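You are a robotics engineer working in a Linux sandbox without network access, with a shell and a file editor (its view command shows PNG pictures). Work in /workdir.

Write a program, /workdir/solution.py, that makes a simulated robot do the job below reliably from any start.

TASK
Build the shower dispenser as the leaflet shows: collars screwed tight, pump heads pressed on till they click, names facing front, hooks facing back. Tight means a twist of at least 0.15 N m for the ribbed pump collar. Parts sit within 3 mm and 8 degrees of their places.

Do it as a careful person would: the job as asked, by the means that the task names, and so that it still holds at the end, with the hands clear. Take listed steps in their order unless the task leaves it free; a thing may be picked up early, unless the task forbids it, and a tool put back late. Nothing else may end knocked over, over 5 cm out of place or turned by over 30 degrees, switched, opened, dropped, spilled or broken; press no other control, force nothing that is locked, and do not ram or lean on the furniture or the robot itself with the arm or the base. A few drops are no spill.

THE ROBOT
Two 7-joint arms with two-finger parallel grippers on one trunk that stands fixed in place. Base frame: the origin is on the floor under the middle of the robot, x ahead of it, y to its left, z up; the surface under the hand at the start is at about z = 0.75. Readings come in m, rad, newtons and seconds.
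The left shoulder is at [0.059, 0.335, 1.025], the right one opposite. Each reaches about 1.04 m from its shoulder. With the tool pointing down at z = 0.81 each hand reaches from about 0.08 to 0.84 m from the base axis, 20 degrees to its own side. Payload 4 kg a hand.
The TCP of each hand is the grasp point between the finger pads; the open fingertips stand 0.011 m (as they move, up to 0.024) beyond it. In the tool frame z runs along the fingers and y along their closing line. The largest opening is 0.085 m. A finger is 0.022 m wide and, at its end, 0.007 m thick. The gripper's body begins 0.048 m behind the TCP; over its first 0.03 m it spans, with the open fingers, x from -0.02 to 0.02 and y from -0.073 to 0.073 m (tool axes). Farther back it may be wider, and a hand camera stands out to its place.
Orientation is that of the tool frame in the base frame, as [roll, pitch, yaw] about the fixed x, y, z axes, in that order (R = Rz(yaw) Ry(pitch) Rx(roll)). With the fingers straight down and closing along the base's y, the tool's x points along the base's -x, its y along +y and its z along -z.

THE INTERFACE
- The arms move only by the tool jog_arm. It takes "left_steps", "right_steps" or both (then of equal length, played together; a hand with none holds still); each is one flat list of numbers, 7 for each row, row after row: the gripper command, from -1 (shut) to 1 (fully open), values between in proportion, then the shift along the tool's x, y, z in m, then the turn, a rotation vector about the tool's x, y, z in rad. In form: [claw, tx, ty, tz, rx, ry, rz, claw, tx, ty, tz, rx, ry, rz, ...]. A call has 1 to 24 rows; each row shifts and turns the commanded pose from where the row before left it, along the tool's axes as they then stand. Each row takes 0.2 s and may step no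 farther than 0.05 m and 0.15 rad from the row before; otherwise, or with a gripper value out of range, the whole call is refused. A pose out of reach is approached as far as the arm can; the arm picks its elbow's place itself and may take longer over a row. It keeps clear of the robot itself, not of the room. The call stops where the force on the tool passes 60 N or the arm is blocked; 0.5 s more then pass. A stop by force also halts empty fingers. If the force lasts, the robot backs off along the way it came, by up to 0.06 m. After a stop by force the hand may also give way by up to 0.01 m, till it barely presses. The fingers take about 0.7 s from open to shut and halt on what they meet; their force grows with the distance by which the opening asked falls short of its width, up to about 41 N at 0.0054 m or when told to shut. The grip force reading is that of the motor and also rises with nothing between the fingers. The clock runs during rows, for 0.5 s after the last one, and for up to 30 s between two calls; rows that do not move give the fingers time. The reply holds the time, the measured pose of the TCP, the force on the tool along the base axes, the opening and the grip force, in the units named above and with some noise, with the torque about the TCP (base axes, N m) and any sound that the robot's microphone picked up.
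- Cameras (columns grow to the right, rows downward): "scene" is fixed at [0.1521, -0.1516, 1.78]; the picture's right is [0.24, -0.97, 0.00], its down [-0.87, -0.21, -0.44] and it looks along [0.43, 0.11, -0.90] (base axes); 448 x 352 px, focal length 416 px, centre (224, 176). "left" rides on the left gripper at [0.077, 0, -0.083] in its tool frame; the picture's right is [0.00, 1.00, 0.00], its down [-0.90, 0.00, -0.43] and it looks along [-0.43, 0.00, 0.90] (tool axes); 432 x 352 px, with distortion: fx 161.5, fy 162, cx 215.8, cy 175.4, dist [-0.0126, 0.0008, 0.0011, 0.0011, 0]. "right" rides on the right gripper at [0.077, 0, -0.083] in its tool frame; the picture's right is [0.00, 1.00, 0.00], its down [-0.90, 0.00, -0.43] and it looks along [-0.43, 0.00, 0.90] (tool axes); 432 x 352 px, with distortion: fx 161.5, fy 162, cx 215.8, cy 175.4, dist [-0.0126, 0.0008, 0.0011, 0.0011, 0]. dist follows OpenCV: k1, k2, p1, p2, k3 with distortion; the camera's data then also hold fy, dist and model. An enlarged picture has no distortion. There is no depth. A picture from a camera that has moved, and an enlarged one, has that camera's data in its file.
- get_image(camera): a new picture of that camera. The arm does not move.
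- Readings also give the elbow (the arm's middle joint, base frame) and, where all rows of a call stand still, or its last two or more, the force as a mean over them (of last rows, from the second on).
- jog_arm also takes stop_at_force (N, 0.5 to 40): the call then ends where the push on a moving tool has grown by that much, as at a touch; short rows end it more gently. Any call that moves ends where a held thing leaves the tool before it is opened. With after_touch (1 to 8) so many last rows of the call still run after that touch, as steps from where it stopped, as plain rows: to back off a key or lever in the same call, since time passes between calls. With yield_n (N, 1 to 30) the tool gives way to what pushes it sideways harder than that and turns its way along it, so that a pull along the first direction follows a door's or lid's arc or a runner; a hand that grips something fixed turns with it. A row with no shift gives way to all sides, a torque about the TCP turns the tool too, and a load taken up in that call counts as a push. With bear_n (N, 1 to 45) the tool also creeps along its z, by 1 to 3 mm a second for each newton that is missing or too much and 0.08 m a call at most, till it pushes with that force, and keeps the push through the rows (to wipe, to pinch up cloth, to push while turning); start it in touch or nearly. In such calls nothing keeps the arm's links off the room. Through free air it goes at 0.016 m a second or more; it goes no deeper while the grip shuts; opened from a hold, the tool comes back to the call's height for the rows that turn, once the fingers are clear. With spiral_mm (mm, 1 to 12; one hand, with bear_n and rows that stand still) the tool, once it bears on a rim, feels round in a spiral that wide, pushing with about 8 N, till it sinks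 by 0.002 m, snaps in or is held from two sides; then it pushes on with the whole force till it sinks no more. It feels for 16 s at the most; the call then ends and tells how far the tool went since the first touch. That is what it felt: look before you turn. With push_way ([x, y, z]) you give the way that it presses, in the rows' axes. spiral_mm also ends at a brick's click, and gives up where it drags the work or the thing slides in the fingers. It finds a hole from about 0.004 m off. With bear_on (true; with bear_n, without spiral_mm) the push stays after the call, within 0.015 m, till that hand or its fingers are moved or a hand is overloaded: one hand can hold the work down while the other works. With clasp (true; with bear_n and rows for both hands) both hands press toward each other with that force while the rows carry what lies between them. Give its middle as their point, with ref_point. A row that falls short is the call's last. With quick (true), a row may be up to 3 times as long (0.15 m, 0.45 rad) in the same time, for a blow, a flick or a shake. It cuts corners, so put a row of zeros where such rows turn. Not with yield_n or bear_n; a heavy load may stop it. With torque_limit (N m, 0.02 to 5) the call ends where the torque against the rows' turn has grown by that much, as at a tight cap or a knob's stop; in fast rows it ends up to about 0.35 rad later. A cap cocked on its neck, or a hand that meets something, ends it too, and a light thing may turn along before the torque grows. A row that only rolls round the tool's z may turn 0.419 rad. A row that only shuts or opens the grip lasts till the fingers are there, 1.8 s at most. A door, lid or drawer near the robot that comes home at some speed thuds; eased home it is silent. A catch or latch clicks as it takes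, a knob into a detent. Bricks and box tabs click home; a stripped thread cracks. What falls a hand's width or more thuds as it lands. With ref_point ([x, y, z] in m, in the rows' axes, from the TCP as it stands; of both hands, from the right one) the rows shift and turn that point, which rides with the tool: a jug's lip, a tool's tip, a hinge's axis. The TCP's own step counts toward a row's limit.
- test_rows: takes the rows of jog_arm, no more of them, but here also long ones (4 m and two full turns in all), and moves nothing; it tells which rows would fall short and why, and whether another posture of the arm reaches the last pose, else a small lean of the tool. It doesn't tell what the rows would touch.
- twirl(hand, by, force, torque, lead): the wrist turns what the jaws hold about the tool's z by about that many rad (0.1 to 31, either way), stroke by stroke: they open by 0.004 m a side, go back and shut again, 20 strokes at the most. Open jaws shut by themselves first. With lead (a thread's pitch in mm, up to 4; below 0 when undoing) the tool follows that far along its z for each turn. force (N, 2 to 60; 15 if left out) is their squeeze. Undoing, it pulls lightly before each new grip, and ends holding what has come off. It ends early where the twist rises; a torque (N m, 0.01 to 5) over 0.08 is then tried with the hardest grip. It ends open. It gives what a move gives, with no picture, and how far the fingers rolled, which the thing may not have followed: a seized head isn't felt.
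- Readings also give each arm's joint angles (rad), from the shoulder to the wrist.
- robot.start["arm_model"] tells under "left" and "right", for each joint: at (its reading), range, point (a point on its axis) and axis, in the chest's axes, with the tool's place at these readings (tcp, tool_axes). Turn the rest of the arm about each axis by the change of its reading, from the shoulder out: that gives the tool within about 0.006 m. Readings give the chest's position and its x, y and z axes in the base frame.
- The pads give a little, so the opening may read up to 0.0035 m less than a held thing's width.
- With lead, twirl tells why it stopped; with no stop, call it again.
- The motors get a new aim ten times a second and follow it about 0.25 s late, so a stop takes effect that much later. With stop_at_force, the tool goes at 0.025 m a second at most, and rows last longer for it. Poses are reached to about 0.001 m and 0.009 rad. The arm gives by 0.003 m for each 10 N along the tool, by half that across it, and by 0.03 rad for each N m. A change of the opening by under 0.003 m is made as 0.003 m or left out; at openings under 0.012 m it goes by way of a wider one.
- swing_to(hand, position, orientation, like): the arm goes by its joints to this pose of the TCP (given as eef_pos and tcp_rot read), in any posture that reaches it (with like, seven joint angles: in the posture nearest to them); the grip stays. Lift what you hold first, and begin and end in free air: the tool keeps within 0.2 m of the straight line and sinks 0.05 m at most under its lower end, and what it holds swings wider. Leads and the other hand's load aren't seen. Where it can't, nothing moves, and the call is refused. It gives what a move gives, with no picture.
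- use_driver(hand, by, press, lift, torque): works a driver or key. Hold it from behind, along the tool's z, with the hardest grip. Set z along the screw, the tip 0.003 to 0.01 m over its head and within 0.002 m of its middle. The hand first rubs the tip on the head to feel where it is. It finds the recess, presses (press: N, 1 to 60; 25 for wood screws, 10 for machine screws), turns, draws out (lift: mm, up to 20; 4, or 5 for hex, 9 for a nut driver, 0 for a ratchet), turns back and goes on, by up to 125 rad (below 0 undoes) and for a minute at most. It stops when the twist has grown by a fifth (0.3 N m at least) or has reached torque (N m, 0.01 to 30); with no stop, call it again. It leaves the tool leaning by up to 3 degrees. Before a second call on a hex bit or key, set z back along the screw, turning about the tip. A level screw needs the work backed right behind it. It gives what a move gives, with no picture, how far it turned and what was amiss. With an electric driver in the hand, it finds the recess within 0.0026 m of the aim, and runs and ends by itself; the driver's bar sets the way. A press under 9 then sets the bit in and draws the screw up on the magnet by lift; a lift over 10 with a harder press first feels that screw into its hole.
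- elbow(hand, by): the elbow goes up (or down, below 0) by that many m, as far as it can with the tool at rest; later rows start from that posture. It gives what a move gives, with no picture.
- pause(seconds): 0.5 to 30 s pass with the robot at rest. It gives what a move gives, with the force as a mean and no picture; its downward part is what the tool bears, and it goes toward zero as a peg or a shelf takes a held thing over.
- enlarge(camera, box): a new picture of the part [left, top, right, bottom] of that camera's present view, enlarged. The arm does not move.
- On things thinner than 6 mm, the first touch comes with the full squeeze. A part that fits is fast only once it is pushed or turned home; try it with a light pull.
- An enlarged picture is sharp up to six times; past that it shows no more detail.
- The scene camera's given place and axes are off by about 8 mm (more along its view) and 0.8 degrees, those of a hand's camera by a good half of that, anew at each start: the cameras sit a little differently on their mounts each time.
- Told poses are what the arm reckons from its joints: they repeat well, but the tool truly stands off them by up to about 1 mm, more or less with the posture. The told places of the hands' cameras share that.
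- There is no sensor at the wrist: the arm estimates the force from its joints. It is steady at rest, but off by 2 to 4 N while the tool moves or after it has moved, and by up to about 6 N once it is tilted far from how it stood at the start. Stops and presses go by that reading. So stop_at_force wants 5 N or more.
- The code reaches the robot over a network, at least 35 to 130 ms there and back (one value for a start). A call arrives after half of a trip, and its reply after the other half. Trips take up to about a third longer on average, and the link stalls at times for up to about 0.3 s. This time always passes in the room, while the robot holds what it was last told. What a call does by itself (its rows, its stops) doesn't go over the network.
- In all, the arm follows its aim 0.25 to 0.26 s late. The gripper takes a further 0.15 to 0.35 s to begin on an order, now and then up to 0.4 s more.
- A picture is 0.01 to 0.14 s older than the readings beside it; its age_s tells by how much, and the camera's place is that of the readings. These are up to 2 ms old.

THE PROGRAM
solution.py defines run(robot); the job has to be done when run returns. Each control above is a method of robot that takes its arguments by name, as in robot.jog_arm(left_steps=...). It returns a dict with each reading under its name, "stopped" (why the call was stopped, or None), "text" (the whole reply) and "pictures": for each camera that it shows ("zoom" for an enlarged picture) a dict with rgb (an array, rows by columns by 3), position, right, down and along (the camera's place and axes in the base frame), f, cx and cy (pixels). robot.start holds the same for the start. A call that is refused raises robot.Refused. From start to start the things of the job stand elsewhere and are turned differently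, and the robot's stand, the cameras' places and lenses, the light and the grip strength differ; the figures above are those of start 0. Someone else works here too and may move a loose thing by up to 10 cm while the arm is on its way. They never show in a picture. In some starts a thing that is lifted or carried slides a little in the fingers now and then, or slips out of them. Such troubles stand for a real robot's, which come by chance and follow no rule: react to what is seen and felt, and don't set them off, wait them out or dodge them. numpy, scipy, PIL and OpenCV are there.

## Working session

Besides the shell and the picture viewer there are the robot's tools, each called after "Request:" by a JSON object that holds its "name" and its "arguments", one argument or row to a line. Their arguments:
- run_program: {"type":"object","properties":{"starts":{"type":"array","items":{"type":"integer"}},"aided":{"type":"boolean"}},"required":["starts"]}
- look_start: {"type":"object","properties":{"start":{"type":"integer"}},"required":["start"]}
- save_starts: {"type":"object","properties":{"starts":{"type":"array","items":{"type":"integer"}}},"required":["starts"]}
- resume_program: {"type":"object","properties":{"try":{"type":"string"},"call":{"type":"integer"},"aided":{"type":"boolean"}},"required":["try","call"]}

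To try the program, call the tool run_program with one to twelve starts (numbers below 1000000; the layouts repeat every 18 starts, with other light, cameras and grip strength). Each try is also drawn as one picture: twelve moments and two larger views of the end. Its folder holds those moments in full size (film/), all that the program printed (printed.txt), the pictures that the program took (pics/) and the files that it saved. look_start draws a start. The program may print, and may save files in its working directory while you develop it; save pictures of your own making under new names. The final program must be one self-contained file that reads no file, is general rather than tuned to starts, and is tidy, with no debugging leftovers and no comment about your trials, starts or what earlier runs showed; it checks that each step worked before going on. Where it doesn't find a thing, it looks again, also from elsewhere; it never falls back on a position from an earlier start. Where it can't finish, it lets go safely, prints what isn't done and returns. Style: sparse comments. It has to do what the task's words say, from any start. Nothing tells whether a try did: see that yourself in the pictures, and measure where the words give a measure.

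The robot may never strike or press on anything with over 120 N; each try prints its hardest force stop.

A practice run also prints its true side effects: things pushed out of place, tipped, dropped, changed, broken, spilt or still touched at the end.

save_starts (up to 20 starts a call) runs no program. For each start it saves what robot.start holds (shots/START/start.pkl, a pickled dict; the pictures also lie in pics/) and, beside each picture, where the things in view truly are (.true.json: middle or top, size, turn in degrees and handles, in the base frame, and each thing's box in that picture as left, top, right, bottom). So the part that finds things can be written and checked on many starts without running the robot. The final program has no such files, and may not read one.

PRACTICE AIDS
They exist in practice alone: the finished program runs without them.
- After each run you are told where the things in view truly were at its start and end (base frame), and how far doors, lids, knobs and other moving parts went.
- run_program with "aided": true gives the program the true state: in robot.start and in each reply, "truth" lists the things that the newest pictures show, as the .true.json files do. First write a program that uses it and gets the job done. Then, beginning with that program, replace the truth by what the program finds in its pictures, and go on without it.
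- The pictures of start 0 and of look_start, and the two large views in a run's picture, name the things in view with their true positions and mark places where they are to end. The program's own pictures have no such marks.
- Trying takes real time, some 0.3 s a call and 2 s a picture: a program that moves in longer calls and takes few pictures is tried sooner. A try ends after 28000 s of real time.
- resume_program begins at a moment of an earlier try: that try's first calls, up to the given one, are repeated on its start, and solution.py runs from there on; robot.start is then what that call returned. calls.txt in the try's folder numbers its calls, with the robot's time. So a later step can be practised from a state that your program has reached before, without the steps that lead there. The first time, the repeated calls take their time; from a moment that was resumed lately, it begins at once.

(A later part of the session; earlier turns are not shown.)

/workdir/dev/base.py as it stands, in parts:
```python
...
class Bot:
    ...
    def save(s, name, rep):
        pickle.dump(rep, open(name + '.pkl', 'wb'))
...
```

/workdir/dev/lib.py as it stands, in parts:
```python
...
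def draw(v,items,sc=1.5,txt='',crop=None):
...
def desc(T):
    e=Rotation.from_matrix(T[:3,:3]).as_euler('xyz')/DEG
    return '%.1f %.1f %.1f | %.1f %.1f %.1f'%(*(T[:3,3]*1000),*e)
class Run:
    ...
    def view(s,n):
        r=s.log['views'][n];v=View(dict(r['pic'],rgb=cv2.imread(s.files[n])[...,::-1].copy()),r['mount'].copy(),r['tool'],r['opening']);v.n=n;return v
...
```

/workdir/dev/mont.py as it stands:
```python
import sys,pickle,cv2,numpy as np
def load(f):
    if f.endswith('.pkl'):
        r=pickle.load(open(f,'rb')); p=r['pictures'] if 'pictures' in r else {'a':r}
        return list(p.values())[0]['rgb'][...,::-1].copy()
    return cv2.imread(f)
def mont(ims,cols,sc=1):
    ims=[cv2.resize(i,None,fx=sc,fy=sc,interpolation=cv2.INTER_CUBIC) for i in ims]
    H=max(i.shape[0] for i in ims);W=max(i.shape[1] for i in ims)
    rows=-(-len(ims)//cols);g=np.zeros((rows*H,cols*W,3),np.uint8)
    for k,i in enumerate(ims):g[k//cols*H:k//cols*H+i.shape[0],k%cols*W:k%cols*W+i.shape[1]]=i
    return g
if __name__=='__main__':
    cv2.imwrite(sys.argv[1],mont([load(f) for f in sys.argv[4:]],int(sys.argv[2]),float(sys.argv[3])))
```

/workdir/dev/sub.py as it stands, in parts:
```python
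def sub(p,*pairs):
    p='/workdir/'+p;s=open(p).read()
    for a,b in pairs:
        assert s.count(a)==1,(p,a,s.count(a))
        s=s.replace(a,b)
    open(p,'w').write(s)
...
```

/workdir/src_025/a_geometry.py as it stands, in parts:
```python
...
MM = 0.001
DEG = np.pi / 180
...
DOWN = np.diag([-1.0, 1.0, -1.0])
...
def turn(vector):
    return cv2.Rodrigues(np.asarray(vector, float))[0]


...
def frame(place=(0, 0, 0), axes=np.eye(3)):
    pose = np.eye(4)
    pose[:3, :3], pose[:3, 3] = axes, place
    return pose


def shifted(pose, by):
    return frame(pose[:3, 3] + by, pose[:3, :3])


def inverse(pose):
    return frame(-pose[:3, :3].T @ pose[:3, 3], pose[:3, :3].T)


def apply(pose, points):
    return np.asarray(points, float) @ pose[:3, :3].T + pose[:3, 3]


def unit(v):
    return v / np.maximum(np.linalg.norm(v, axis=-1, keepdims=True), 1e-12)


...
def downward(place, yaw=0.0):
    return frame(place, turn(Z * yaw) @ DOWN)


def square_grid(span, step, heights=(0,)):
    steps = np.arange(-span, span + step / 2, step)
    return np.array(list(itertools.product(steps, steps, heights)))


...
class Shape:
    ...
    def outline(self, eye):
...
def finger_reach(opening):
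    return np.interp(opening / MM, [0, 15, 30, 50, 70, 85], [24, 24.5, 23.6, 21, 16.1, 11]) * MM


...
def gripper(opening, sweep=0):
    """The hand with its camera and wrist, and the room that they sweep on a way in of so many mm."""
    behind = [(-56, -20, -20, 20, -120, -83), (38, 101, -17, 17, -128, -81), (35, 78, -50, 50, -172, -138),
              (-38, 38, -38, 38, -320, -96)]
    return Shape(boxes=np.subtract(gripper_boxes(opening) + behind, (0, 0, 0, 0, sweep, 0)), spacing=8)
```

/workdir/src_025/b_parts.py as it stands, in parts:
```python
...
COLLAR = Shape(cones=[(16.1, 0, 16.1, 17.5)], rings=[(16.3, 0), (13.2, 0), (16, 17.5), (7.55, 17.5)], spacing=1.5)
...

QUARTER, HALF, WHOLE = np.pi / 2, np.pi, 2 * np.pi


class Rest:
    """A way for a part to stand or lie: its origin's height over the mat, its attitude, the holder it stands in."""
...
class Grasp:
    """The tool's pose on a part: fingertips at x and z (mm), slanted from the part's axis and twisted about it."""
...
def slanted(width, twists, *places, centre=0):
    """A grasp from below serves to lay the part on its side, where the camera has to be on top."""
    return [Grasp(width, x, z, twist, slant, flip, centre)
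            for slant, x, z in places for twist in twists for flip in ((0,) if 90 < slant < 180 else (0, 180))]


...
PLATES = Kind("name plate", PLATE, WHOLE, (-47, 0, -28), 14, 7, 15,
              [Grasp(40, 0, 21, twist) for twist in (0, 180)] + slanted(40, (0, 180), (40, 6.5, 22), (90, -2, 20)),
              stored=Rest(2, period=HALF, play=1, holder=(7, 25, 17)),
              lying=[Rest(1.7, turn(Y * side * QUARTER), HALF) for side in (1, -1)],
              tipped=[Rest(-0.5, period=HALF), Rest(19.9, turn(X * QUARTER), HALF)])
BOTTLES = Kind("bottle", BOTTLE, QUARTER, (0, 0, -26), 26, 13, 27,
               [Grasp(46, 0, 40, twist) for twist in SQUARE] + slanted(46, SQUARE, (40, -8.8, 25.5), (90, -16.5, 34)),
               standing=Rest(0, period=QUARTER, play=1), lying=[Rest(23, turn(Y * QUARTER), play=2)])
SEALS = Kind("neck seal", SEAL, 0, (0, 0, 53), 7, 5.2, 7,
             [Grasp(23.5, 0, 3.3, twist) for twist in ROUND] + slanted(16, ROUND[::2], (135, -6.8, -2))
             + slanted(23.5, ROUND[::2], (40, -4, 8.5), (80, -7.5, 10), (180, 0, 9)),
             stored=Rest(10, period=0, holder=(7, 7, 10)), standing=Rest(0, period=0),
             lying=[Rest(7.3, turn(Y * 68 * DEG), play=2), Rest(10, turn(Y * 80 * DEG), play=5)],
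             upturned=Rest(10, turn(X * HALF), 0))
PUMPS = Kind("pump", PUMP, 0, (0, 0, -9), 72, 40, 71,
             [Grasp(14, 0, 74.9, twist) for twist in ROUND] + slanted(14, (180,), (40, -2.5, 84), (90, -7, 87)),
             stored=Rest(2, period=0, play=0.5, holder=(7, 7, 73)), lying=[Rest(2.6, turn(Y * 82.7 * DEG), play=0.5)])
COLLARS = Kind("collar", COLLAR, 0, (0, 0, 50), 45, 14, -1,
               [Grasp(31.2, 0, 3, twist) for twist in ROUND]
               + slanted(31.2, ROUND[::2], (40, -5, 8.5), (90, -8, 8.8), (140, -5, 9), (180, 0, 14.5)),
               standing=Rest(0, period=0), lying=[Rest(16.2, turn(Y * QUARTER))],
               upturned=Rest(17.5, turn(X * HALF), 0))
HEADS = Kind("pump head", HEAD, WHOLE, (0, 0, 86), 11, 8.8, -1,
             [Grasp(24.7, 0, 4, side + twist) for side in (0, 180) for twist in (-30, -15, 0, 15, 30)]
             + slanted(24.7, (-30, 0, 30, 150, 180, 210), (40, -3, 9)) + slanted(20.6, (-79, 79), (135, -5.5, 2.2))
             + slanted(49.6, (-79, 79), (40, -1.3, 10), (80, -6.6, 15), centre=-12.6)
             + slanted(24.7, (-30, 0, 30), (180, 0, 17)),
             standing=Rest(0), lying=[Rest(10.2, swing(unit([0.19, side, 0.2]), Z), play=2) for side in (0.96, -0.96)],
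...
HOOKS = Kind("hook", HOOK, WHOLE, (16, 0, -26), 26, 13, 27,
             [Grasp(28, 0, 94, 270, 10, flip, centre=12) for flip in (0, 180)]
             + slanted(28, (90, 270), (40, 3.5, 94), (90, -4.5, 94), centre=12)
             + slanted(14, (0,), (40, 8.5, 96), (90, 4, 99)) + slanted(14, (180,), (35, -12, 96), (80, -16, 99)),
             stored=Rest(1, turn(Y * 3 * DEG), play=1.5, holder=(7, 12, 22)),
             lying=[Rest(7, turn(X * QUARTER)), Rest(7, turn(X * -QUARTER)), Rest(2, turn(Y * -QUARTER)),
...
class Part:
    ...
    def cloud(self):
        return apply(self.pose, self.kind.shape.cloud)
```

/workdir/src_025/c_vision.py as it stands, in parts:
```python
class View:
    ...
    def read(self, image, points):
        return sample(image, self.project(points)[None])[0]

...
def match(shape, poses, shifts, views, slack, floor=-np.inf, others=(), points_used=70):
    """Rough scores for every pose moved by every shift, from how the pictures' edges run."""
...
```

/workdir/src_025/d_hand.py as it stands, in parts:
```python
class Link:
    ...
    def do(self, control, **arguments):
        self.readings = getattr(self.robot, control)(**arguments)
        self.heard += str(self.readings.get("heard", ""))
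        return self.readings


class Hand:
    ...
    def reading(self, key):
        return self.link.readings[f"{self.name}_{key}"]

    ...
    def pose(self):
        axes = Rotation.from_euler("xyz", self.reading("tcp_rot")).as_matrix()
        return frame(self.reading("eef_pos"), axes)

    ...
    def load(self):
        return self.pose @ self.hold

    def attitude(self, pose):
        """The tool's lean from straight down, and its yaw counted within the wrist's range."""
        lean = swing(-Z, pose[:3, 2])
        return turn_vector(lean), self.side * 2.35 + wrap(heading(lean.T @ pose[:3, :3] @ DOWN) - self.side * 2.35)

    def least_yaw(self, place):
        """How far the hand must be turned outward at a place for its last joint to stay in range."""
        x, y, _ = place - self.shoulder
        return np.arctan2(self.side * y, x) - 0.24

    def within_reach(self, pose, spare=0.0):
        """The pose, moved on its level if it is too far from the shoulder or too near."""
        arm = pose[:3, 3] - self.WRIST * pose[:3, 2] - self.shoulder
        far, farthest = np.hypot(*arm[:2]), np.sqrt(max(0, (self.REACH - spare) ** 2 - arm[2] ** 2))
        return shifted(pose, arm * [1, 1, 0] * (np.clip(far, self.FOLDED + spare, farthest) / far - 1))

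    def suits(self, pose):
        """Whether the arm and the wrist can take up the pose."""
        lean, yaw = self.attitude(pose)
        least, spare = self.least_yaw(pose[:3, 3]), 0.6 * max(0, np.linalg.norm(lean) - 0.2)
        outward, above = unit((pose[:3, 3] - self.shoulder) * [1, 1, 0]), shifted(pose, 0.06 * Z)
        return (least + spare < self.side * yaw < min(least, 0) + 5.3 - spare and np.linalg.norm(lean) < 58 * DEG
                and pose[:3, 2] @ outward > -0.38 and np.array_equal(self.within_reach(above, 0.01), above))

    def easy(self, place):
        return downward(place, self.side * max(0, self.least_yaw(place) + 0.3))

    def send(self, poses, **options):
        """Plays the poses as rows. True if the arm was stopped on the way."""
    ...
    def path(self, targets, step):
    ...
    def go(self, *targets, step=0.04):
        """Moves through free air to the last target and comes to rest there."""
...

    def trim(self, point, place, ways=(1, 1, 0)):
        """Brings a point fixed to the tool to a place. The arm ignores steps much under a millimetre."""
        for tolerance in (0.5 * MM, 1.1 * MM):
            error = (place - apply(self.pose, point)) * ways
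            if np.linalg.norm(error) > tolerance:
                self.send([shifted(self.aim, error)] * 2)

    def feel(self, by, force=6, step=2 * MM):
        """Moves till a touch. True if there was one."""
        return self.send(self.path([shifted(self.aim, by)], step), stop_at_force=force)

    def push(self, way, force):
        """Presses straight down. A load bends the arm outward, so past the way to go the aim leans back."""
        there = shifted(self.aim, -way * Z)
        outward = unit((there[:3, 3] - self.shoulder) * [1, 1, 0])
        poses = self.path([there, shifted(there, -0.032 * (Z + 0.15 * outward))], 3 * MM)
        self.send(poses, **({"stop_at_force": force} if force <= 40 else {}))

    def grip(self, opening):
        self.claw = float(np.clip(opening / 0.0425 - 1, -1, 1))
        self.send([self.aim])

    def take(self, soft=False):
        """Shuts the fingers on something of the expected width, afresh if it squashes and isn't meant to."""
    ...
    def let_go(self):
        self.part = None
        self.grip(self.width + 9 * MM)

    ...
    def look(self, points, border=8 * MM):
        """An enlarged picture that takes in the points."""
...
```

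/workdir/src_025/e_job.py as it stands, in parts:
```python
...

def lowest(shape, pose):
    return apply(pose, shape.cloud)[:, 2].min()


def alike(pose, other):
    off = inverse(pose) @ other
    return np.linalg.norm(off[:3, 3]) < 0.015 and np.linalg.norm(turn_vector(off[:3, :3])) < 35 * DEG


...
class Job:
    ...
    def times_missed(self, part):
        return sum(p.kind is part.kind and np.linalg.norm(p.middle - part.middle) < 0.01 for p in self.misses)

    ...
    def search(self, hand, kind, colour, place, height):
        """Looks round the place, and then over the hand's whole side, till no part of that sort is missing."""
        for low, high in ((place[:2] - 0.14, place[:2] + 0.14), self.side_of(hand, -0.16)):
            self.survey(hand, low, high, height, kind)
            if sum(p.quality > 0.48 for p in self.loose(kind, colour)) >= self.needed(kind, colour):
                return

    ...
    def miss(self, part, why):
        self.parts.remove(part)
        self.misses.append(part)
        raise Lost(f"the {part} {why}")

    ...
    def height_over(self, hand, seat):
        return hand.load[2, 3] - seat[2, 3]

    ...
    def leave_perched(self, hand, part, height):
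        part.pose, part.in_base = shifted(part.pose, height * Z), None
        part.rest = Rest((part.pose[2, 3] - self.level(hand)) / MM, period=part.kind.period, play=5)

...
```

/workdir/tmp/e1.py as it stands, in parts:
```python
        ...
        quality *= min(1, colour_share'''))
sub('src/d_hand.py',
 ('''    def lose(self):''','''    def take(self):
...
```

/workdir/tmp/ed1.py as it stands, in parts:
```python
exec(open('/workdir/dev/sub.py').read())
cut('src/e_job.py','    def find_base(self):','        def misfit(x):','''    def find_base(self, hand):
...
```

```bash
cd /workdir
cat dev/show.py; python3 dev/show.py 025_start137 3 1 108 109 110 && cp tmp/a.png tmp/a1.png; python3 dev/show.py 025_start140 2 1 143 124 && python3 -c "
from PIL import Image
a=Image.open('tmp/a1.png');b=Image.open('tmp/a.png');c=Image.new('RGB',(max(a.width,b.width),a.height+b.height));c.paste(a,(0,0));c.paste(b,(0,a.height));c.save('tmp/a.png');print(c.size)"; grep -c "drag" runs/025_start*/log.txt; grep -h "drag" runs/025_start*/log.txt runs/024_start*/log.txt | grep -v "pump\[\|hook" | cut -c1-120
```

```text
# show.py RUN cols scale views... (ranges a-b allowed) -> tmp/a.png
exec(open('/workdir/dev/lib.py').read())
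r=Run(sys.argv[1]);ns=[]
for a in sys.argv[4:]:
    p=list(map(int,a.split('-')));ns+=range(p[0],p[-1]+1)
cv2.imwrite('/workdir/tmp/a.png',mont([r.show(n,float(sys.argv[3])) for n in ns],int(sys.argv[2])))
(1296, 698)
runs/025_start120/log.txt:3
runs/025_start127/log.txt:5
runs/025_start128/log.txt:4
runs/025_start130/log.txt:1
runs/025_start131/log.txt:4
runs/025_start132/log.txt:0
runs/025_start133/log.txt:2
runs/025_start135/log.txt:2
runs/025_start136/log.txt:0
runs/025_start137/log.txt:2
runs/025_start140/log.txt:0
runs/025_start142/log.txt:9
818/231   *drag r pump head[566.6 92.2 760.1|-78.2 -10.9 -4.7]q0.46 t=1709
323/101   *drag l neck seal[588.3 66.9 766.2|2.3 61.0 -153.1]q0.50 t=590
407/140   *drag l neck seal[729.5 646.2 757.7|0.5 75.4 92.4]q0.39 t=749
457/159   *drag l neck seal[852.7 650.8 775.4|-179.2 73.5 90.8]q0.37 t=849
297/122   *drag l orange name plate[455.5 139.7 791.9|66.6 0.4 179.3]q0.62 t=658
```

View /workdir/tmp/a.png

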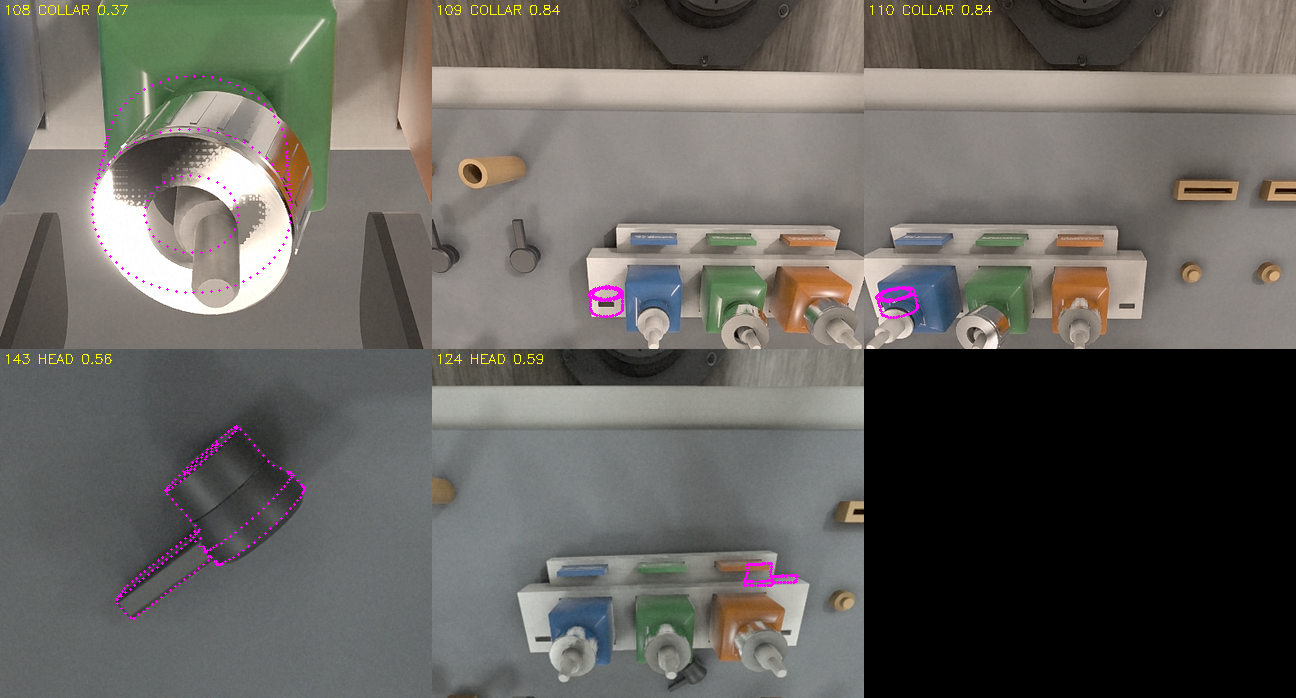

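```bash
cd /workdir && python3 - <<'E'
import pickle,glob,re,numpy as np
for d in sorted(glob.glob('runs/025_start*')+glob.glob('runs/024_start*')):
    try: L=pickle.load(open(d+'/log.pkl','rb'))
    except Exception as e: continue
    for l in open(d+'/log.txt'):
        if '!! look_closely' in l or ('look_closely' in l and float(re.search(r'q(\d\.\d+)',l).group(1))<.6):
            v=int(l.split()[0].split('/')[1])-1
            F=[f for f in L['fits'] if f['views']==[v]]
            if not F: continue
            f=max(F,key=lambda f:f['q']);T=L['truth'][v] if v<len(L['truth']) else None
            s=''
            if T:
                T=T['things'] if isinstance(T,dict) else T
                w={'PLATE':'plate','BOTTLE':'bottle','SEAL':'seal','PUMP':'pump','COLLAR':'collar','HEAD':'head','HOOK':'hook'}[f['shape']]
                mid={'PLATE':[0,0,.018],'BOTTLE':[0,0,.043],'SEAL':[0,0,.005],'PUMP':[0,0,.052],'COLLAR':[0,0,.009],'HEAD':[-.0124,0,.0095],'HOOK':[.012,0,.054]}[f['shape']]
                m=f['pose'][:3,:3]@mid+f['pose'][:3,3]
                ds=[np.linalg.norm(np.array(t['centre'])-m) for t in T if t['name'].split()[-1]==w]
                s='%.0f mm'%(1000*min(ds)) if ds else 'none'
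            print(d[5:],v,'REJ' if '!!' in l else 'ok ',f['shape'],'q%.2f'%f['q'],s)
E
```

```text
024_start132 59 ok  BOTTLE q0.57 
024_start133 49 REJ BOTTLE q0.12 
024_start139 38 REJ PLATE q0.78 
024_start142 43 REJ PLATE q0.35 
025_start130 208 REJ HEAD q0.52 320 mm
025_start130 233 REJ HOOK q0.22 8 mm
025_start131 120 REJ SEAL q0.38 584 mm
025_start131 199 REJ HOOK q0.16 215 mm
025_start132 78 ok  BOTTLE q0.59 0 mm
025_start132 79 ok  BOTTLE q0.12 63 mm
025_start133 192 ok  HEAD q0.56 319 mm
025_start133 195 ok  HEAD q0.57 364 mm
025_start133 196 ok  HEAD q0.44 362 mm
025_start133 214 REJ HOOK q0.34 71 mm
025_start135 100 REJ PLATE q0.28 10 mm
025_start135 163 ok  SEAL q0.42 11 mm
025_start135 174 REJ SEAL q0.35 17 mm
025_start135 240 REJ SEAL q0.24 217 mm
025_start135 271 REJ HOOK q0.46 13 mm
025_start135 280 REJ HOOK q0.46 14 mm
025_start135 298 REJ HOOK q0.48 13 mm
025_start136 145 ok  HEAD q0.59 2 mm
025_start136 181 REJ HOOK q0.26 15 mm
025_start137 108 REJ COLLAR q0.37 73 mm
025_start137 128 REJ COLLAR q0.09 433 mm
025_start137 223 ok  HOOK q0.59 3 mm
025_start137 235 ok  HOOK q0.59 3 mm
025_start137 243 ok  HOOK q0.58 2 mm
025_start137 255 ok  HOOK q0.59 1 mm
025_start140 143 REJ HEAD q0.56 2 mm
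```

```bash
cd /workdir && python3 - <<'E'
exec(open('dev/lib.py').read())
import pickle,glob
np.set_printoptions(precision=2,suppress=True,linewidth=200)
s=pickle.load(open('shots/0/start.pkl','rb'));print(s['arm_model']['right']['range'],s['arm_model']['left']['range'])
class L: 
    readings=s
H={n:Hand(L,n) for n in('left','right')}
R=[]
for d in glob.glob('runs/025_start*')+glob.glob('runs/022_start*'):
    try: C=pickle.load(open(d+'/log.pkl','rb'))['calls']
    except Exception: continue
    for c in C:
        for n,h in H.items():
            if c.get(n+'_joint angles'):
                T=frame(c[n+'_eef_pos'],Rotation.from_euler('xyz',c[n+'_tcp_rot']).as_matrix());q=c[n+'_joint angles']
                lean,yaw=h.attitude(T);o=unit((T[:3,3]-h.shoulder)*[1,1,0]);side=np.cross(Z,o)*h.side
                w=T[:3,3]-.3095*T[:3,2]-h.shoulder
                R.append([h.side,T[:3,2]@o,T[:3,2]@side,h.side*yaw,h.least_yaw(T[:3,3])+.24,np.linalg.norm(w),*q,np.linalg.norm(lean)])
R=np.array(R);res=R[:,12]-(2.5-R[:,3]+R[:,4])
for lo,hi in((0,.1),(.3,1.2)):
  for sd in(1,-1):
    m=(R[:,-1]>lo)&(R[:,-1]<hi)&(R[:,0]==sd)&(R[:,11]>.1);print(sd,lo,m.sum(),'res',np.percentile(res[m],[0,5,50,95,100]),'q7max',R[m,12].max())
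m=(R[:,-1]>.3)&(R[:,0]==-1);U=np.unique(np.round(np.c_[R[m][:,1:6],R[m][:,10:13],res[m]],1),axis=0)
U=U[np.argsort(U[:,0])];print('out lat yaw bearing dist q5 q6 q7 res');print(U[::max(1,len(U)//60)])
E
```

```text
[[-3.05433, 3.05433], [-2.19911, 2.19911], [-3.05433, 3.05433], [0.03491, 2.53073], [-3.05433, 3.05433], [-2.04204, 2.04204], [-3.05433, 3.05433]] [[-3.05433, 3.05433], [-2.19911, 2.19911], [-3.05433, 3.05433], [0.03491, 2.53073], [-3.05433, 3.05433], [-2.04204, 2.04204], [-3.05433, 3.05433]]
1 0 5679 res [-0.67 -0.27  0.32  0.63  1.05] q7max 3.068
-1 0 6071 res [-0.39  0.1   0.35  0.92  1.11] q7max 3.054
1 0.3 424 res [-1.74 -1.37 -1.24  1.07  1.69] q7max 2.936
-1 0.3 587 res [-1.54 -0.84  0.54  1.53  1.69] q7max 2.574
out lat yaw bearing dist q5 q6 q7 res
[[-0.4 -0.7  1.3  0.2  0.7 -0.1  2.   2.   0.6]
 [-0.4 -0.4  1.6 -0.2  0.6  0.   1.3  1.5  0.8]
 [-0.3 -0.8  1.3  0.1  0.7 -0.2  1.8  2.2  0.8]
 [-0.3 -0.5  1.   0.   0.7  0.   1.5  2.2  0.7]
 [-0.3 -0.5  1.1  0.1  0.7  0.   1.7  2.2  0.7]
 [-0.3 -0.2  0.  -0.6  0.7  0.3  1.8  2.4  0.5]
 [-0.3  0.   1.  -0.2  0.5  0.5  1.3  1.4  0.2]
 [-0.3  0.   2.1 -0.2  0.5  0.3  1.2  0.6  0.3]
 [-0.3  0.   2.1 -0.2  0.6  0.3  1.2  0.6  0.4]
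 [-0.3  0.1  2.1 -0.2  0.6  0.3  1.3  0.6  0.4]
 [-0.2  0.6  1.6 -0.3  0.7  0.5  2.   1.2  0.6]
 [-0.2  0.6  1.9 -0.1  0.6  0.9  1.6  0.4 -0.1]
 [-0.2  0.6  1.9 -0.1  0.6  1.   1.6  0.4 -0.2]
 [-0.1 -0.6  1.6  0.2  0.7 -0.   1.5  1.9  0.8]
 [-0.1  0.6  1.6 -0.2  0.7  0.4  1.6  1.   0.3]
 [-0.1  0.6  1.6 -0.2  0.7  0.5  1.8  1.1  0.4]
 [-0.1  0.6  1.6 -0.2  0.7  0.6  1.6  1.   0.3]
 [-0.1  0.7  1.3 -0.3  0.7  0.7  1.5  0.9  0.1]
 [-0.  -0.8  1.6  0.   0.6 -0.4  1.1  2.3  1.3]
 [ 0.  -0.6  2.6 -0.2  0.4 -0.3  0.8  0.8  1.2]
 [-0.  -0.6  2.6 -0.2  0.5 -0.3  0.8  0.9  1.2]
 [-0.  -0.6  2.6 -0.2  0.5 -0.2  0.8  0.9  1.2]
 [ 0.1 -0.8  1.6 -0.1  0.5 -0.3  0.9  2.1  1.3]
 [ 0.1 -0.8  1.6 -0.1  0.6 -0.2  1.1  1.9  1.1]
 [ 0.1 -0.8  2.1  0.3  0.5 -0.6  1.1  2.1  1.4]
 [ 0.1 -0.8  2.1  0.3  0.5 -0.5  0.9  2.2  1.5]
 [ 0.1 -0.8  2.1  0.4  0.5 -0.5  1.   2.2  1.3]
 [ 0.1 -0.8  2.1  0.4  0.5 -0.5  1.1  2.1  1.3]
 [ 0.1 -0.8  2.1  0.4  0.5 -0.4  1.   2.2  1.3]
 [ 0.1 -0.6  1.6 -0.2  0.6 -0.4  1.   1.9  1.2]
 [ 0.1  0.4  2.5 -0.4  0.5  0.6  1.1 -0.4 -0. ]
 [ 0.1  0.6  4.4 -0.1  0.5  0.4  0.9 -1.9  0.1]
 [ 0.2 -0.8  1.6 -0.2  0.6 -0.6  1.2  2.   1.2]
 [ 0.2 -0.8  2.1  0.3  0.5 -0.6  0.9  2.3  1.5]
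 [ 0.2 -0.8  2.1  0.3  0.5 -0.5  0.9  2.2  1.5]
 [ 0.2 -0.7  1.5 -0.2  0.6 -0.5  1.1  2.   1.3]
 [ 0.2 -0.7  2.1  0.2  0.5 -0.6  0.7  2.3  1.7]
 [ 0.2 -0.7  2.1  0.3  0.5 -0.6  0.8  2.3  1.6]
 [ 0.2 -0.7  2.1  0.3  0.5 -0.6  0.9  2.3  1.6]
 [ 0.2 -0.6  1.6 -0.3  0.6 -0.4  0.9  1.9  1.2]
 [ 0.2  0.6  4.4 -0.   0.5  0.4  0.8 -1.9 -0. ]
 [ 0.3  0.2  1.1 -0.6  0.4 -1.8 -2.   3.1  2.2]
 [ 0.3  0.2  1.1 -0.6  0.4 -1.7 -2.   3.1  2.4]
 [ 0.3  0.2  1.2 -0.6  0.4 -1.7 -2.   3.1  2.4]
 [ 0.3  0.6  0.8 -0.3  0.5  1.2  1.   0.6 -0.8]
 [ 0.4  0.2 -0.  -0.5  0.5  0.6  0.7  2.1  0.1]
 [ 0.4  0.2  0.  -0.5  0.5  0.9  0.8  1.9 -0.1]
 [ 0.4  0.2 -0.  -0.4  0.5  0.9  0.8  1.9 -0.2]
 [ 0.4  0.2  0.  -0.3  0.5  1.1  0.8  1.9 -0.3]
 [ 0.4  0.3  1.6 -0.3  0.5  0.7  0.5  0.5 -0.1]
 [ 0.4  0.6  0.7 -0.2  0.4  1.4  0.8  0.5 -1. ]
 [ 0.5  0.1  0.  -0.3  0.5  0.8  0.6  2.1 -0.1]
 [ 0.5  0.2  3.5 -0.1  0.4  1.6  0.6 -2.2 -1.1]
 [ 0.5  0.2  3.5 -0.1  0.4  1.9  0.6 -2.3 -1.3]
 [ 0.5  0.4  0.5 -0.2  0.3  1.2  0.8  0.9 -0.9]
 [ 0.5  0.4  0.5 -0.2  0.3  1.6  0.8  0.4 -1.4]
 [ 0.5  0.6  3.3 -0.7  0.4  1.7  1.3 -3.1 -1.5]
 [ 0.6 -0.2  3.   0.2  0.4 -0.4  0.2  0.9  1.2]
 [ 0.6 -0.1  3.1  0.2  0.4 -0.3 -0.4  0.8  1.2]
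 [ 0.6  0.   0.  -0.   0.4  0.8  0.2  2.4 -0.1]
 [ 0.6  0.   0.  -0.   0.4  0.9  0.2  2.3 -0.2]
 [ 0.6  0.1 -0.  -0.2  0.5  0.9  0.3  2.  -0.3]
 [ 0.6  0.1 -0.  -0.2  0.5  1.   0.2  1.9 -0.4]
 [ 0.6  0.1 -0.  -0.1  0.4  0.5  0.2  2.5  0.1]
 [ 0.6  0.4  3.1 -0.6  0.3 -1.  -0.7 -0.3  1. ]
 [ 0.6  0.5  3.1 -0.7  0.3 -1.2 -0.7 -0.1  1.2]]
```

```bash
cd /workdir && cat dev/sub.py dev/recover.py dev/plan_test.py | cut -c1-260; cat > tmp/e26.py <<'E'
exec(open('dev/sub.py').read())
sub('src/d_hand.py',
('''        least, spare = self.least_yaw(pose[:3, 3]), 0.6 * max(0, np.linalg.norm(lean) - 0.2)
        outward, above = unit((pose[:3, 3] - self.shoulder) * [1, 1, 0]), shifted(pose, 0.06 * Z)
        return (least + spare < self.side * yaw < min(least, 0) + 5.3 - spare and np.linalg.norm(lean) < 58 * DEG
                and pose[:3, 2] @ outward > -0.38 and np.array_equal(self.within_reach(above, 0.01), above))
''','''        outward, above = unit((pose[:3, 3] - self.shoulder) * [1, 1, 0]), shifted(pose, 0.06 * Z)
        ahead, aside = pose[:3, 2] @ outward, self.side * pose[:3, 2] @ np.cross(Z, outward)
        least = self.least_yaw(pose[:3, 3])
        low, high = least + max(0, -1.1 * aside - 0.1), min(least, 0) + 5.3 - max(0, 1.2 * (ahead + aside) - 0.2)
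        return (low < self.side * yaw < high and np.linalg.norm(lean) < 58 * DEG and ahead > -0.38
                and np.array_equal(self.within_reach(above, 0.01), above))
'''),
('''    def trim(self''','''    def unwind(self):
        """If the wrist has turned over or a joint is at its end, goes up and back to the arm's first posture."""
        start, angles = self.link.robot.start, np.array(self.reading("joint angles"))
        ends = np.array(start["arm_model"][self.name]["range"])
        if angles[5] < 0.1 or abs(ends[4:6] - angles[4:6, None]).min() < 0.02 and angles[5] < 1.9:
            self.send(self.path([shifted(self.aim, Z * max(0, 1.06 - self.aim[2, 3]))], 0.03))
            self.link.do("swing_to", hand=self.name, position=start[f"{self.name}_eef_pos"],
                         orientation=start[f"{self.name}_tcp_rot"], like=start[f"{self.name}_joint angles"])
            self.aim = self.pose

    def trim(self'''),
('''    def feel(self, by, force=6, step=2 * MM):
        """Moves till a touch. True if there was one."""
        return self.send(self.path([shifted(self.aim, by)], step), stop_at_force=force)
''','''    def bump(self, by, force=6, step=2 * MM):
        """Moves till the force rises. True if it did."""
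        return self.send(self.path([shifted(self.aim, by)], step), stop_at_force=force)

    def feel(self, by, force=6, step=2 * MM):
        """Moves till a touch that is felt twice in one place, as the force reading may also jump in free air."""
        goal, last = self.aim[:3, 3] + by, np.zeros(3)
        for _ in range(5):
            if not self.bump(goal - self.aim[:3, 3], force, step):
                return False
            if np.linalg.norm(self.pose[:3, 3] - last) < 0.8 * MM:
                break
            last = self.pose[:3, 3]
        return True
'''))
E
python3 - <<'E'
import pickle,glob,numpy as np
np.set_printoptions(precision=2,suppress=True,linewidth=200)
Q=[]
for d in glob.glob('/workdir/runs/024_start*'):
    try: C=pickle.load(open(d+'/log.pkl','rb'))['calls']
    except Exception: continue
    for c in C:
        for n in('left','right'):
            if c.get(n+'_joint angles'): Q.append(c[n+'_joint angles'])
Q=np.array(Q);print(Q.min(0),Q.max(0))
s=pickle.load(open('/workdir/shots/0/start.pkl','rb'));print(type(s['left_eef_pos']),type(s['left_joint angles']))
E
```

```text
def sub(p,*pairs):
    p='/workdir/'+p;s=open(p).read()
    for a,b in pairs:
        assert s.count(a)==1,(p,a,s.count(a))
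        s=s.replace(a,b)
    open(p,'w').write(s)
def cut(p,a,b,new):
    "replace from the start of a up to the start of b (None = end)"
    p='/workdir/'+p;s=open(p).read();assert s.count(a)==1,(a,s.count(a));i=s.index(a);k=len(s) if b is None else s.index(b,i+1)
    open(p,'w').write(s[:i]+new+s[k:])
# recover.py KINDWORD seed0 seed1 : mock from just before that kind's step until the dropped part is fitted
import sys,io,contextlib
word,a,b=sys.argv[1],int(sys.argv[2]),int(sys.argv[3]);verbose=len(sys.argv)>4;sys.argv=sys.argv[:1]
exec(open('/workdir/dev/mock.py').read())
for seed in range(a,b):
    M=Mock(seed%18,word,seed);M.skip=0;j=Job(M);j.site=j.left.base=j.right.base=M.w.left.base.copy();j.order=('orange','green','blue')
    first=next(i for i,(k,c) in enumerate(STEPS) if k.name.endswith(word));n=first+M.rng.integers(2 if word=='hook' else 3);M.carryat=0
    for k,c in STEPS[:n]:
        p=min([p for p in M.w.parts if p.kind is k and p.colour==j.colour_for(k,c) and not p.seated],key=lambda p:abs(p.middle[1]-j.site[1,3]))
        if p.rest.holder: j.vacant.append((k,frame([*apply(p.pose,Z*p.rest.hidden/2)[:2],.76+p.rest.height],turn(Z*heading(p.pose)))));M.w.vacant.append(j.vacant[-1])
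        p.in_base=frame(k.seat+Y*c*(113 if k is HOOKS else PITCH)*MM);p.pose=j.site@p.in_base;p.column=c
    j.parts=[copy.copy(p) for p in M.w.parts];j.steps=STEPS[n:];k,c=STEPS[n];h=j.hand_for(k);M.at=M.rng.integers(3,14);out=io.StringIO();t=time.time();res='ok'
    with contextlib.redirect_stdout(sys.stdout if verbose else out):
        try:
            j.park(j.left);j.park(j.right)
            while j.steps and j.steps[0][0] is k: j.mount_part(h,*j.steps[0]);del j.steps[0]
        except Trouble as e: res='FAIL '+str(e)
    L=out.getvalue().split('\n');bad={' / '.join(k):round(v*1000) for k,v in M.worst.items() if v<(.004 if k[0].startswith('trav') else -.0015) and not k[0].startswith(('press','calib'))}
    print(word,seed,res,'downs',sum('put down' in l for l in L),'drags',sum('drag' in l for l in L),'looks',sum('Looking' in l for l in L),'%.0fs'%(time.time()-t),bad or '',next((l[9:] for l in L if 'dropped' in l),'') if res!='ok' or bad else '',flush=True)
# true layouts for offline checks
exec(open('/workdir/dev/lib.py').read())
import json,time
class Rob:
    def __init__(s,n): s.start=pickle.load(open(f'/workdir/shots/{n}/start.pkl','rb'))
def scene(n):
    T={}
    for f in glob.glob(f'/workdir/shots/{n}/pics/*.true.json'):
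        for t in json.load(open(f))['things']: T[(t['name'],tuple(t['centre']))]=t
    by=[t['centre'][1] for t in T.values() if t['name']=='orange name plate'][0]-.18
    j=Job(Rob(n));j.site=j.left.base=j.right.base=frame([.541,by,.794])
    for t in T.values():
        if 'bottle' in t['name']:
            rest=BOTTLES.lying[0] if t['tilt']>80 else BOTTLES.standing
            A=turn(Z*t['yaw']*DEG)@rest.axes
            j.parts.append(Part(BOTTLES,frame(t['centre']-A@[0,0,.043],A),rest,1,t['name'].split()[0]))
    for c,y in (('orange',.18),('blue',.26),('green',.34)):
        j.parts+=[Part(PLATES,frame([.455,by+y,.762]),PLATES.stored,1,c),Part(SEALS,frame([.535,by+y,.77]),SEALS.stored,1)]
    for y in (.19,.27,.35):
        j.parts+=[Part(k,frame([x,by-y,z]),k.rests(False)[0],1) for k,x,z in((PUMPS,.44,.762),(HEADS,.52,.76),(COLLARS,.59,.76))]
    j.parts+=[Part(HOOKS,frame([.665,by-y,.761],turn(Y*3*DEG)),HOOKS.stored,1) for y in (.23,.31)]
    return j
[-1.15  0.31 -1.38  0.15 -0.91 -0.41 -2.06] [0.98 1.25 0.72 2.29 1.09 1.77 3.04]
<class 'list'> <class 'list'>
```

```bash
cd /workdir && python3 - <<'E'
s=open('tmp/e26.py').read()
a=s.index('        """If the wrist has turned');b=s.index("            self.send(self.path([shifted(self.aim, Z * max")
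s=s[:a]+'''        """If the wrist has turned over, goes up and back to the arm's first posture."""
        start, angles = self.link.robot.start, self.reading("joint angles")
        if angles[5] < -0.5 or abs(angles[4]) > 2.9:
'''+s[b:]
s+='''
sub('src/a_geometry.py',('import functools\\n','import collections\\nimport functools\\n'))
cut('src/b_parts.py','class Grasp:','def slanted(','''+"'''"+'''Grasp = collections.namedtuple("Grasp", "width slant pose")  # pose: the tool's, in the part's frame


def grip_at(width, x, z, twist, slant=0, flip=0, centre=0):
    """Fingertips at x and z (mm), slanted from the part's axis and twisted about it."""
    tips = frame([centre * MM, 0, 0], turn(Z * twist * DEG)) @ frame([x * MM, 0, z * MM], turn(Y * slant * DEG))
    return Grasp(width * MM, slant, tips @ downward(finger_reach(width * MM) * Z, flip * DEG))


'''+"'''"+''')
s=open('src/b_parts.py').read()
s=s.replace('[Grasp(','[grip_at(');open('src/b_parts.py','w').write(s)
sub('src/b_parts.py',('class Kind:','''+"'''"+'''def pinches(shape, pose):
    """Grasps from above on any stretch of a part that lies in that pose, across its narrowest way there."""
    grasps, floor = [], lowest(shape, pose) + MM
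    bearing = np.arctan2(*pose[1::-1, 2 if abs(pose[2, 2]) < 0.9 else 0])
    leans = [turn(Y * pitch * DEG) @ turn(X * roll * DEG) for pitch in (0, 22, -22, 44, -44) for roll in (0, 15, -15)]
    for z in np.arange(5 * MM, shape.cloud[:, 2].max() - 2 * MM, 12 * MM):
        slab, options = shape.cloud[abs(shape.cloud[:, 2] - z) < 6 * MM], []
        middle = apply(pose, (slab.min(0) + slab.max(0)) / 2)
        points = apply(pose, np.vstack([shape.cloud, shape.outline(apply(inverse(pose), middle + Z))[:, :3]]))
        for yaw, lean, along in itertools.product(np.arange(0, WHOLE, 30 * DEG), leans, (0, 6 * MM, -6 * MM)):
            axes = turn(Z * (bearing + yaw)) @ lean @ DOWN
            local = (points - middle) @ axes
            across = local[(abs(local[:, 0] - along) < 11 * MM) & (local[:, 2] < 10 * MM), 1]
            width = round(np.ptp(across), 3)
            tool = frame(middle + axes @ [along, (across.min() + across.max()) / 2, -finger_reach(width)], axes)
            depth = min(10 * MM, (floor - lowest(gripper(width), tool)) / axes[2, 2]) if width < 0.06 else 0
            if depth > 0.5 * MM:
                options.append(Grasp(width, PINCH, inverse(pose) @ tool @ frame(depth * Z)))
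        grasps += [grasp for grasp in options if grasp.width < min(other.width for other in options) + 3 * MM]
    return grasps


class Kind:'''+"'''"+'''),
('QUARTER, HALF, WHOLE = np.pi / 2, np.pi, 2 * np.pi\\n','''+"'''"+'''QUARTER, HALF, WHOLE = np.pi / 2, np.pi, 2 * np.pi
PINCH = 360  # in place of a slant: a grasp that is made to fit the part as it lies
SLANTS = (0, 40, 90, 140, 180, PINCH)  # of the grasps, from the part's top
'''+"'''"+'''),
('MAT_THICKNESS = 10 * MM\\n\\n\\n','MAT_THICKNESS = 10 * MM\\n'))
sub('src/a_geometry.py',('def best_of(','''+"'''"+'''def lowest(shape, pose):
    return apply(pose, shape.cloud)[:, 2].min()


def best_of('''+"'''"+'''))
cut('src/e_job.py','def lowest(','def alike(','')
sub('src/e_job.py',
("SLANTS = (0, 40, 90, 140, 180)  # of the grasps, from the part's top\\n",""),
("""        start, middle, level, skyline =""","""        hand.unwind()
        start, middle, level, skyline ="""),
("""        wish = QUARTER if kind is BOTTLES else max(0, hand""","""        if slant == PINCH and kind is not BOTTLES and not part.rest.holder:
            grasps = pinches(kind.shape, pose)
        wish = QUARTER if kind is BOTTLES else max(0, hand"""),
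("(0.56 if must_see else 0.48) - 0.08 * self.times_missed(part)","0.5 - 0.06 * self.times_missed(part)"),
("hand.take(soft=kind is SEALS and not part.rest.holder)","hand.take(soft=slant == PINCH or kind is SEALS and not part.rest.holder)"),
("            hand.feel(-Z * (self.height_over(hand, seat) + 4 * MM))","            hand.bump(-Z * (self.height_over(hand, seat) + 4 * MM))"),
("""            hand.push(max(0, proud), force)
            proud = gauge""","""            if kind is PUMPS:  # the fingertips would slip off its stem
                hand.grip(hand.width + 12 * MM)
                hand.feel(-0.028 * Z)
                hand.grip(0)
            hand.push(max(0, proud), force)
            if kind is PUMPS:
                hand.let_go()
                hand.go(shifted(home, (max(0, proud) + 8 * MM) * Z))
                hand.grip(0)
            proud = gauge"""),
("""            self.leave_perched(hand, part, 7 * MM)
            return False""","""            self.find_perched(hand, part)
            return False"""),
("""    def put(self, hand, column):""",'''+"'''"+'''    def find_perched(self, hand, part):
        """Looks for a part that has fallen onto its seat, where it may hang askew."""
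        found = perched(part.kind, part.pose, hand.look(np.vstack([part.cloud, part.cloud + 0.025 * Z])))
        part.pose, part.rest, part.quality, part.in_base = found.pose, found.rest, found.quality, None
        if part.quality < 0.45:
            self.miss(part, "has fallen off its seat")

    def put(self, hand, column):'''+"'''"+'''))
sub('src/c_vision.py',('def spot(','''+"'''"+'''def perched(kind, seat, view):
    """The part somewhere over its seat, at any lean."""
    leans = [turn(tilt * DEG * turn(Z * bearing)[:, 0]) for tilt in (0, 9, 18, 27)
             for bearing in np.linspace(0, WHOLE, 1 + tilt // 2, endpoint=False)]
    middle = frame(Z * kind.top / 2)
    poses = [seat @ middle @ frame(axes=lean) @ inverse(middle) for lean in leans]
    shifts = square_grid(6 * MM, 1.5 * MM, np.arange(0, 30, 1.5) * MM)
    scores = match(kind.shape, poses, shifts, [view], 0.8 * MM, points_used=120)
    guesses = [shifted(poses[i], shifts[scores[i].argmax()]) for i in np.argsort(-scores.max(1))[:12]]
    return max((askew(kind, seat[2, 3], pose, [view], None, (), 1.5 * MM) for pose in guesses), key=lambda p: p.quality)


def spot('''+"'''"+'''),
("def askew(kind, level, pose, views, colour, others):","def askew(kind, level, pose, views, colour, others, reach=6 * MM):"),
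("[6 * MM] * 3 + [0.15] * 3, reach=6 * MM)","[reach] * 3 + [0.15] * 3, reach=reach)"),
("colour, 3 * MM, others)","colour, reach / 2, others)"))
'''
open('tmp/e26.py','w').write(s)
E
python3 tmp/e26.py && python3 dev/build.py && cat dev/lib.py | head -50 | cut -c1-200; grep -n "grip_at\|Grasp" src/*.py | cut -c1-150
```

```text
import glob,pickle,sys
sys.path.insert(0,'/workdir/dev')
from mont import mont
for _f in sorted(glob.glob('/workdir/src/*.py')): exec(compile(open(_f).read(),_f,'exec'))
np.set_printoptions(precision=2,suppress=True,linewidth=160)
M1={'right':np.array([.06,.13,3.36,-3.67,-4.6,-6.2])/1e3,'left':np.array([-.79,1.6,-1.34,-4.11,-4.77,-5.03])/1e3}
M1['right'][:3]-=np.array([0,-.43,.903])*0.0017
def oldview(f,h,opening=0.085):
    r=pickle.load(open(f,'rb'));p=r['pictures']['zoom']
    if 'readings' in r:
        d=r['readings'];T=frame(d[h+'_eef_pos'],Rotation.from_euler('xyz',d[h+'_tcp_rot']).as_matrix());opening=d[h+'_opening']
    else:
        A=np.c_[p['right'],p['down'],p['along']]@np.array([[0,1,0],[-.9029,0,-.4298],[-.4298,0,.9029]]);T=frame(p['position']-A@[.077,0,-.083],A)
    return View(p,M1[h],T,opening)
def draw(v,items,sc=1.5,txt='',crop=None):
    im=cv2.resize(v.rgb[...,::-1],None,fx=sc,fy=sc,interpolation=cv2.INTER_CUBIC);im=(255*(im/255.)**0.75).astype(np.uint8)
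    for it in items:
        shape,pose=it[:2];kw=it[2] if len(it)>2 else {}
        P,_=v.edges_of(shape,pose,**kw)
        if len(P):
            uv=(v.project(apply(pose,P))+.5)*sc-.5
            for u in uv:cv2.circle(im,(int(round(u[0])),int(round(u[1]))),1,(255,0,255),-1)
    if crop and len(P):
        c=(uv.min(0)+uv.max(0))/2;im=cv2.getRectSubPix(im,crop,(float(c[0]),float(c[1])))
    cv2.putText(im,txt,(3,14),0,.45,(0,255,255),1)
    return im
def desc(T):
    e=Rotation.from_matrix(T[:3,:3]).as_euler('xyz')/DEG
    return '%.1f %.1f %.1f | %.1f %.1f %.1f'%(*(T[:3,3]*1000),*e)
class Run:
    def __init__(s,d):
        s.d=(glob.glob(f'/workdir/runs/{d}')+glob.glob(f'/workdir/runs/{d}*'))[0];s.log=pickle.load(open(s.d+'/log.pkl','rb'));s.files=sorted(glob.glob(s.d+'/pics/*_zoom.png'),key=lambda f:int(f.split
        s.files=s.files[len(s.files)-len(s.log['views']):]
    def view(s,n):
        r=s.log['views'][n];v=View(dict(r['pic'],rgb=cv2.imread(s.files[n])[...,::-1].copy()),r['mount'].copy(),r['tool'],r['opening']);v.n=n;return v
    def show(s,n,sc=1.0,top=1):
        F=sorted([f for f in s.log['fits'] if n in f['views']],key=lambda f:-f['q'])[:top]
        return draw(s.view(n),[(globals()[f['shape']],f['pose'],dict(floor=f['floor'])) for f in F if f['shape']],sc,f"{n} "+' '.join('%s %.2f'%(f['shape'],f['q']) for f in F[:1]))
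src/b_parts.py:63:Grasp = collections.namedtuple("Grasp", "width slant pose")  # pose: the tool's, in the part's frame
src/b_parts.py:66:def grip_at(width, x, z, twist, slant=0, flip=0, centre=0):
src/b_parts.py:69:    return Grasp(width * MM, slant, tips @ downward(finger_reach(width * MM) * Z, flip * DEG))
src/b_parts.py:74:    return [grip_at(width, x, z, twist, slant, flip, centre)
src/b_parts.py:79:    """Grasps from above on any stretch of a part that lies in that pose, across its narrowest way there."""
src/b_parts.py:95:                options.append(Grasp(width, PINCH, inverse(pose) @ tool @ frame(depth * Z)))
src/b_parts.py:127:              [grip_at(40, 0, 21, twist) for twist in (0, 180)] + slanted(40, (0, 180), (40, 6.5, 22), (90, -2, 20)),
src/b_parts.py:132:               [grip_at(46, 0, 40, twist) for twist in SQUARE] + slanted(46, SQUARE, (40, -8.8, 25.5), (90, -16.5, 34)),
src/b_parts.py:135:             [grip_at(23.5, 0, 3.3, twist) for twist in ROUND] + slanted(16, ROUND[::2], (135, -6.8, -2))
src/b_parts.py:141:             [grip_at(14, 0, 74.9, twist) for twist in ROUND] + slanted(14, (180,), (40, -2.5, 84), (90, -7, 87)),
src/b_parts.py:144:               [grip_at(31.2, 0, 3, twist) for twist in ROUND]
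src/b_parts.py:149:             [grip_at(24.7, 0, 4, side + twist) for side in (0, 180) for twist in (-30, -15, 0, 15, 30)]
src/b_parts.py:156:             [grip_at(28, 0, 94, 270, 10, flip, centre=12) for flip in (0, 180)]
```

```bash
cd /workdir && grep -n "if want<.019" -A3 dev/mock.py | cut -c1-900; cat > tmp/t_perch.py <<'E'
exec(open('/workdir/dev/lib.py').read())
import time
r=Run('025_start137');v=r.view(108);t=time.time()
p=perched(COLLARS,frame([.5412,-.0754,.8442]),v);print(desc(p.pose),p.quality,time.time()-t)
cv2.imwrite('/workdir/tmp/a.png',draw(v,[(COLLAR,p.pose)],1.5))
for kind,P in((PUMPS,[464.8,-296.9,762.5,0,82.6,87.1]),(HOOKS,[612.7,-256.3,791.3,-175.5,87.4,-174.4]),(SEALS,[588.3,66.9,766.2,2.3,61,-153.1]),(HEADS,[566.6,92.2,760.1,-78.2,-10.9,-4.7]),(PLATES,[455.5,139.7,791.9,66.6,0.4,179.3]),(HOOKS,[589.2,141.7,766.8,90,0,68.1]),(HOOKS,[596.3,-86.8,762.2,0,74,-4.9]),(COLLARS,[500,0,776.2,0,90,10])):
    T=frame(np.array(P[:3])*MM,Rotation.from_euler('xyz',P[3:],degrees=True).as_matrix());t=time.time();G=pinches(kind.shape,T)
    print(kind.name,len(G),'%.1fs'%(time.time()-t),collections.Counter(round(g.width*1000) for g in G))
E
OMP_NUM_THREADS=1 python3 tmp/t_perch.py
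```

```text
39:                if want<.019 and was>want:
40-                    for p in s.w.parts:
41-                        if p.kind.shape.gap(apply(inverse(p.pose),apply(T,[[x,y,z] for z in np.arange(0,.0235,.001) for x in np.arange(-.011,.012,.002) for y in ((0,) if p.kind not in (HOOKS,HEADS) else (-.012,0,.012))]))).min()<0: s.held[h]=(p,inverse(T)@p.pose);s.open[h]=getattr(J[0],h).width
42-            if o.get('bear_n')==6:
541.0 -74.5 859.6 | 14.6 0.0 -8.1 0.7785368222074625 0.5054666996002197
pump 354 1.1s Counter({24: 90, 11: 62, 14: 42, 25: 36, 12: 28, 6: 24, 5: 22, 7: 16, 13: 12, 23: 12, 8: 6, 10: 4})
hook 392 1.0s Counter({14: 270, 15: 88, 16: 34})
neck seal 18 0.0s Counter({15: 12, 14: 6})
pump head 26 0.1s Counter({21: 20, 20: 6})
name plate 156 0.9s Counter({4: 90, 5: 38, 3: 26, 6: 2})
hook 118 1.3s Counter({4: 110, 24: 8})
hook 366 1.0s Counter({14: 234, 16: 72, 15: 60})
collar 30 0.0s Counter({18: 30})
```

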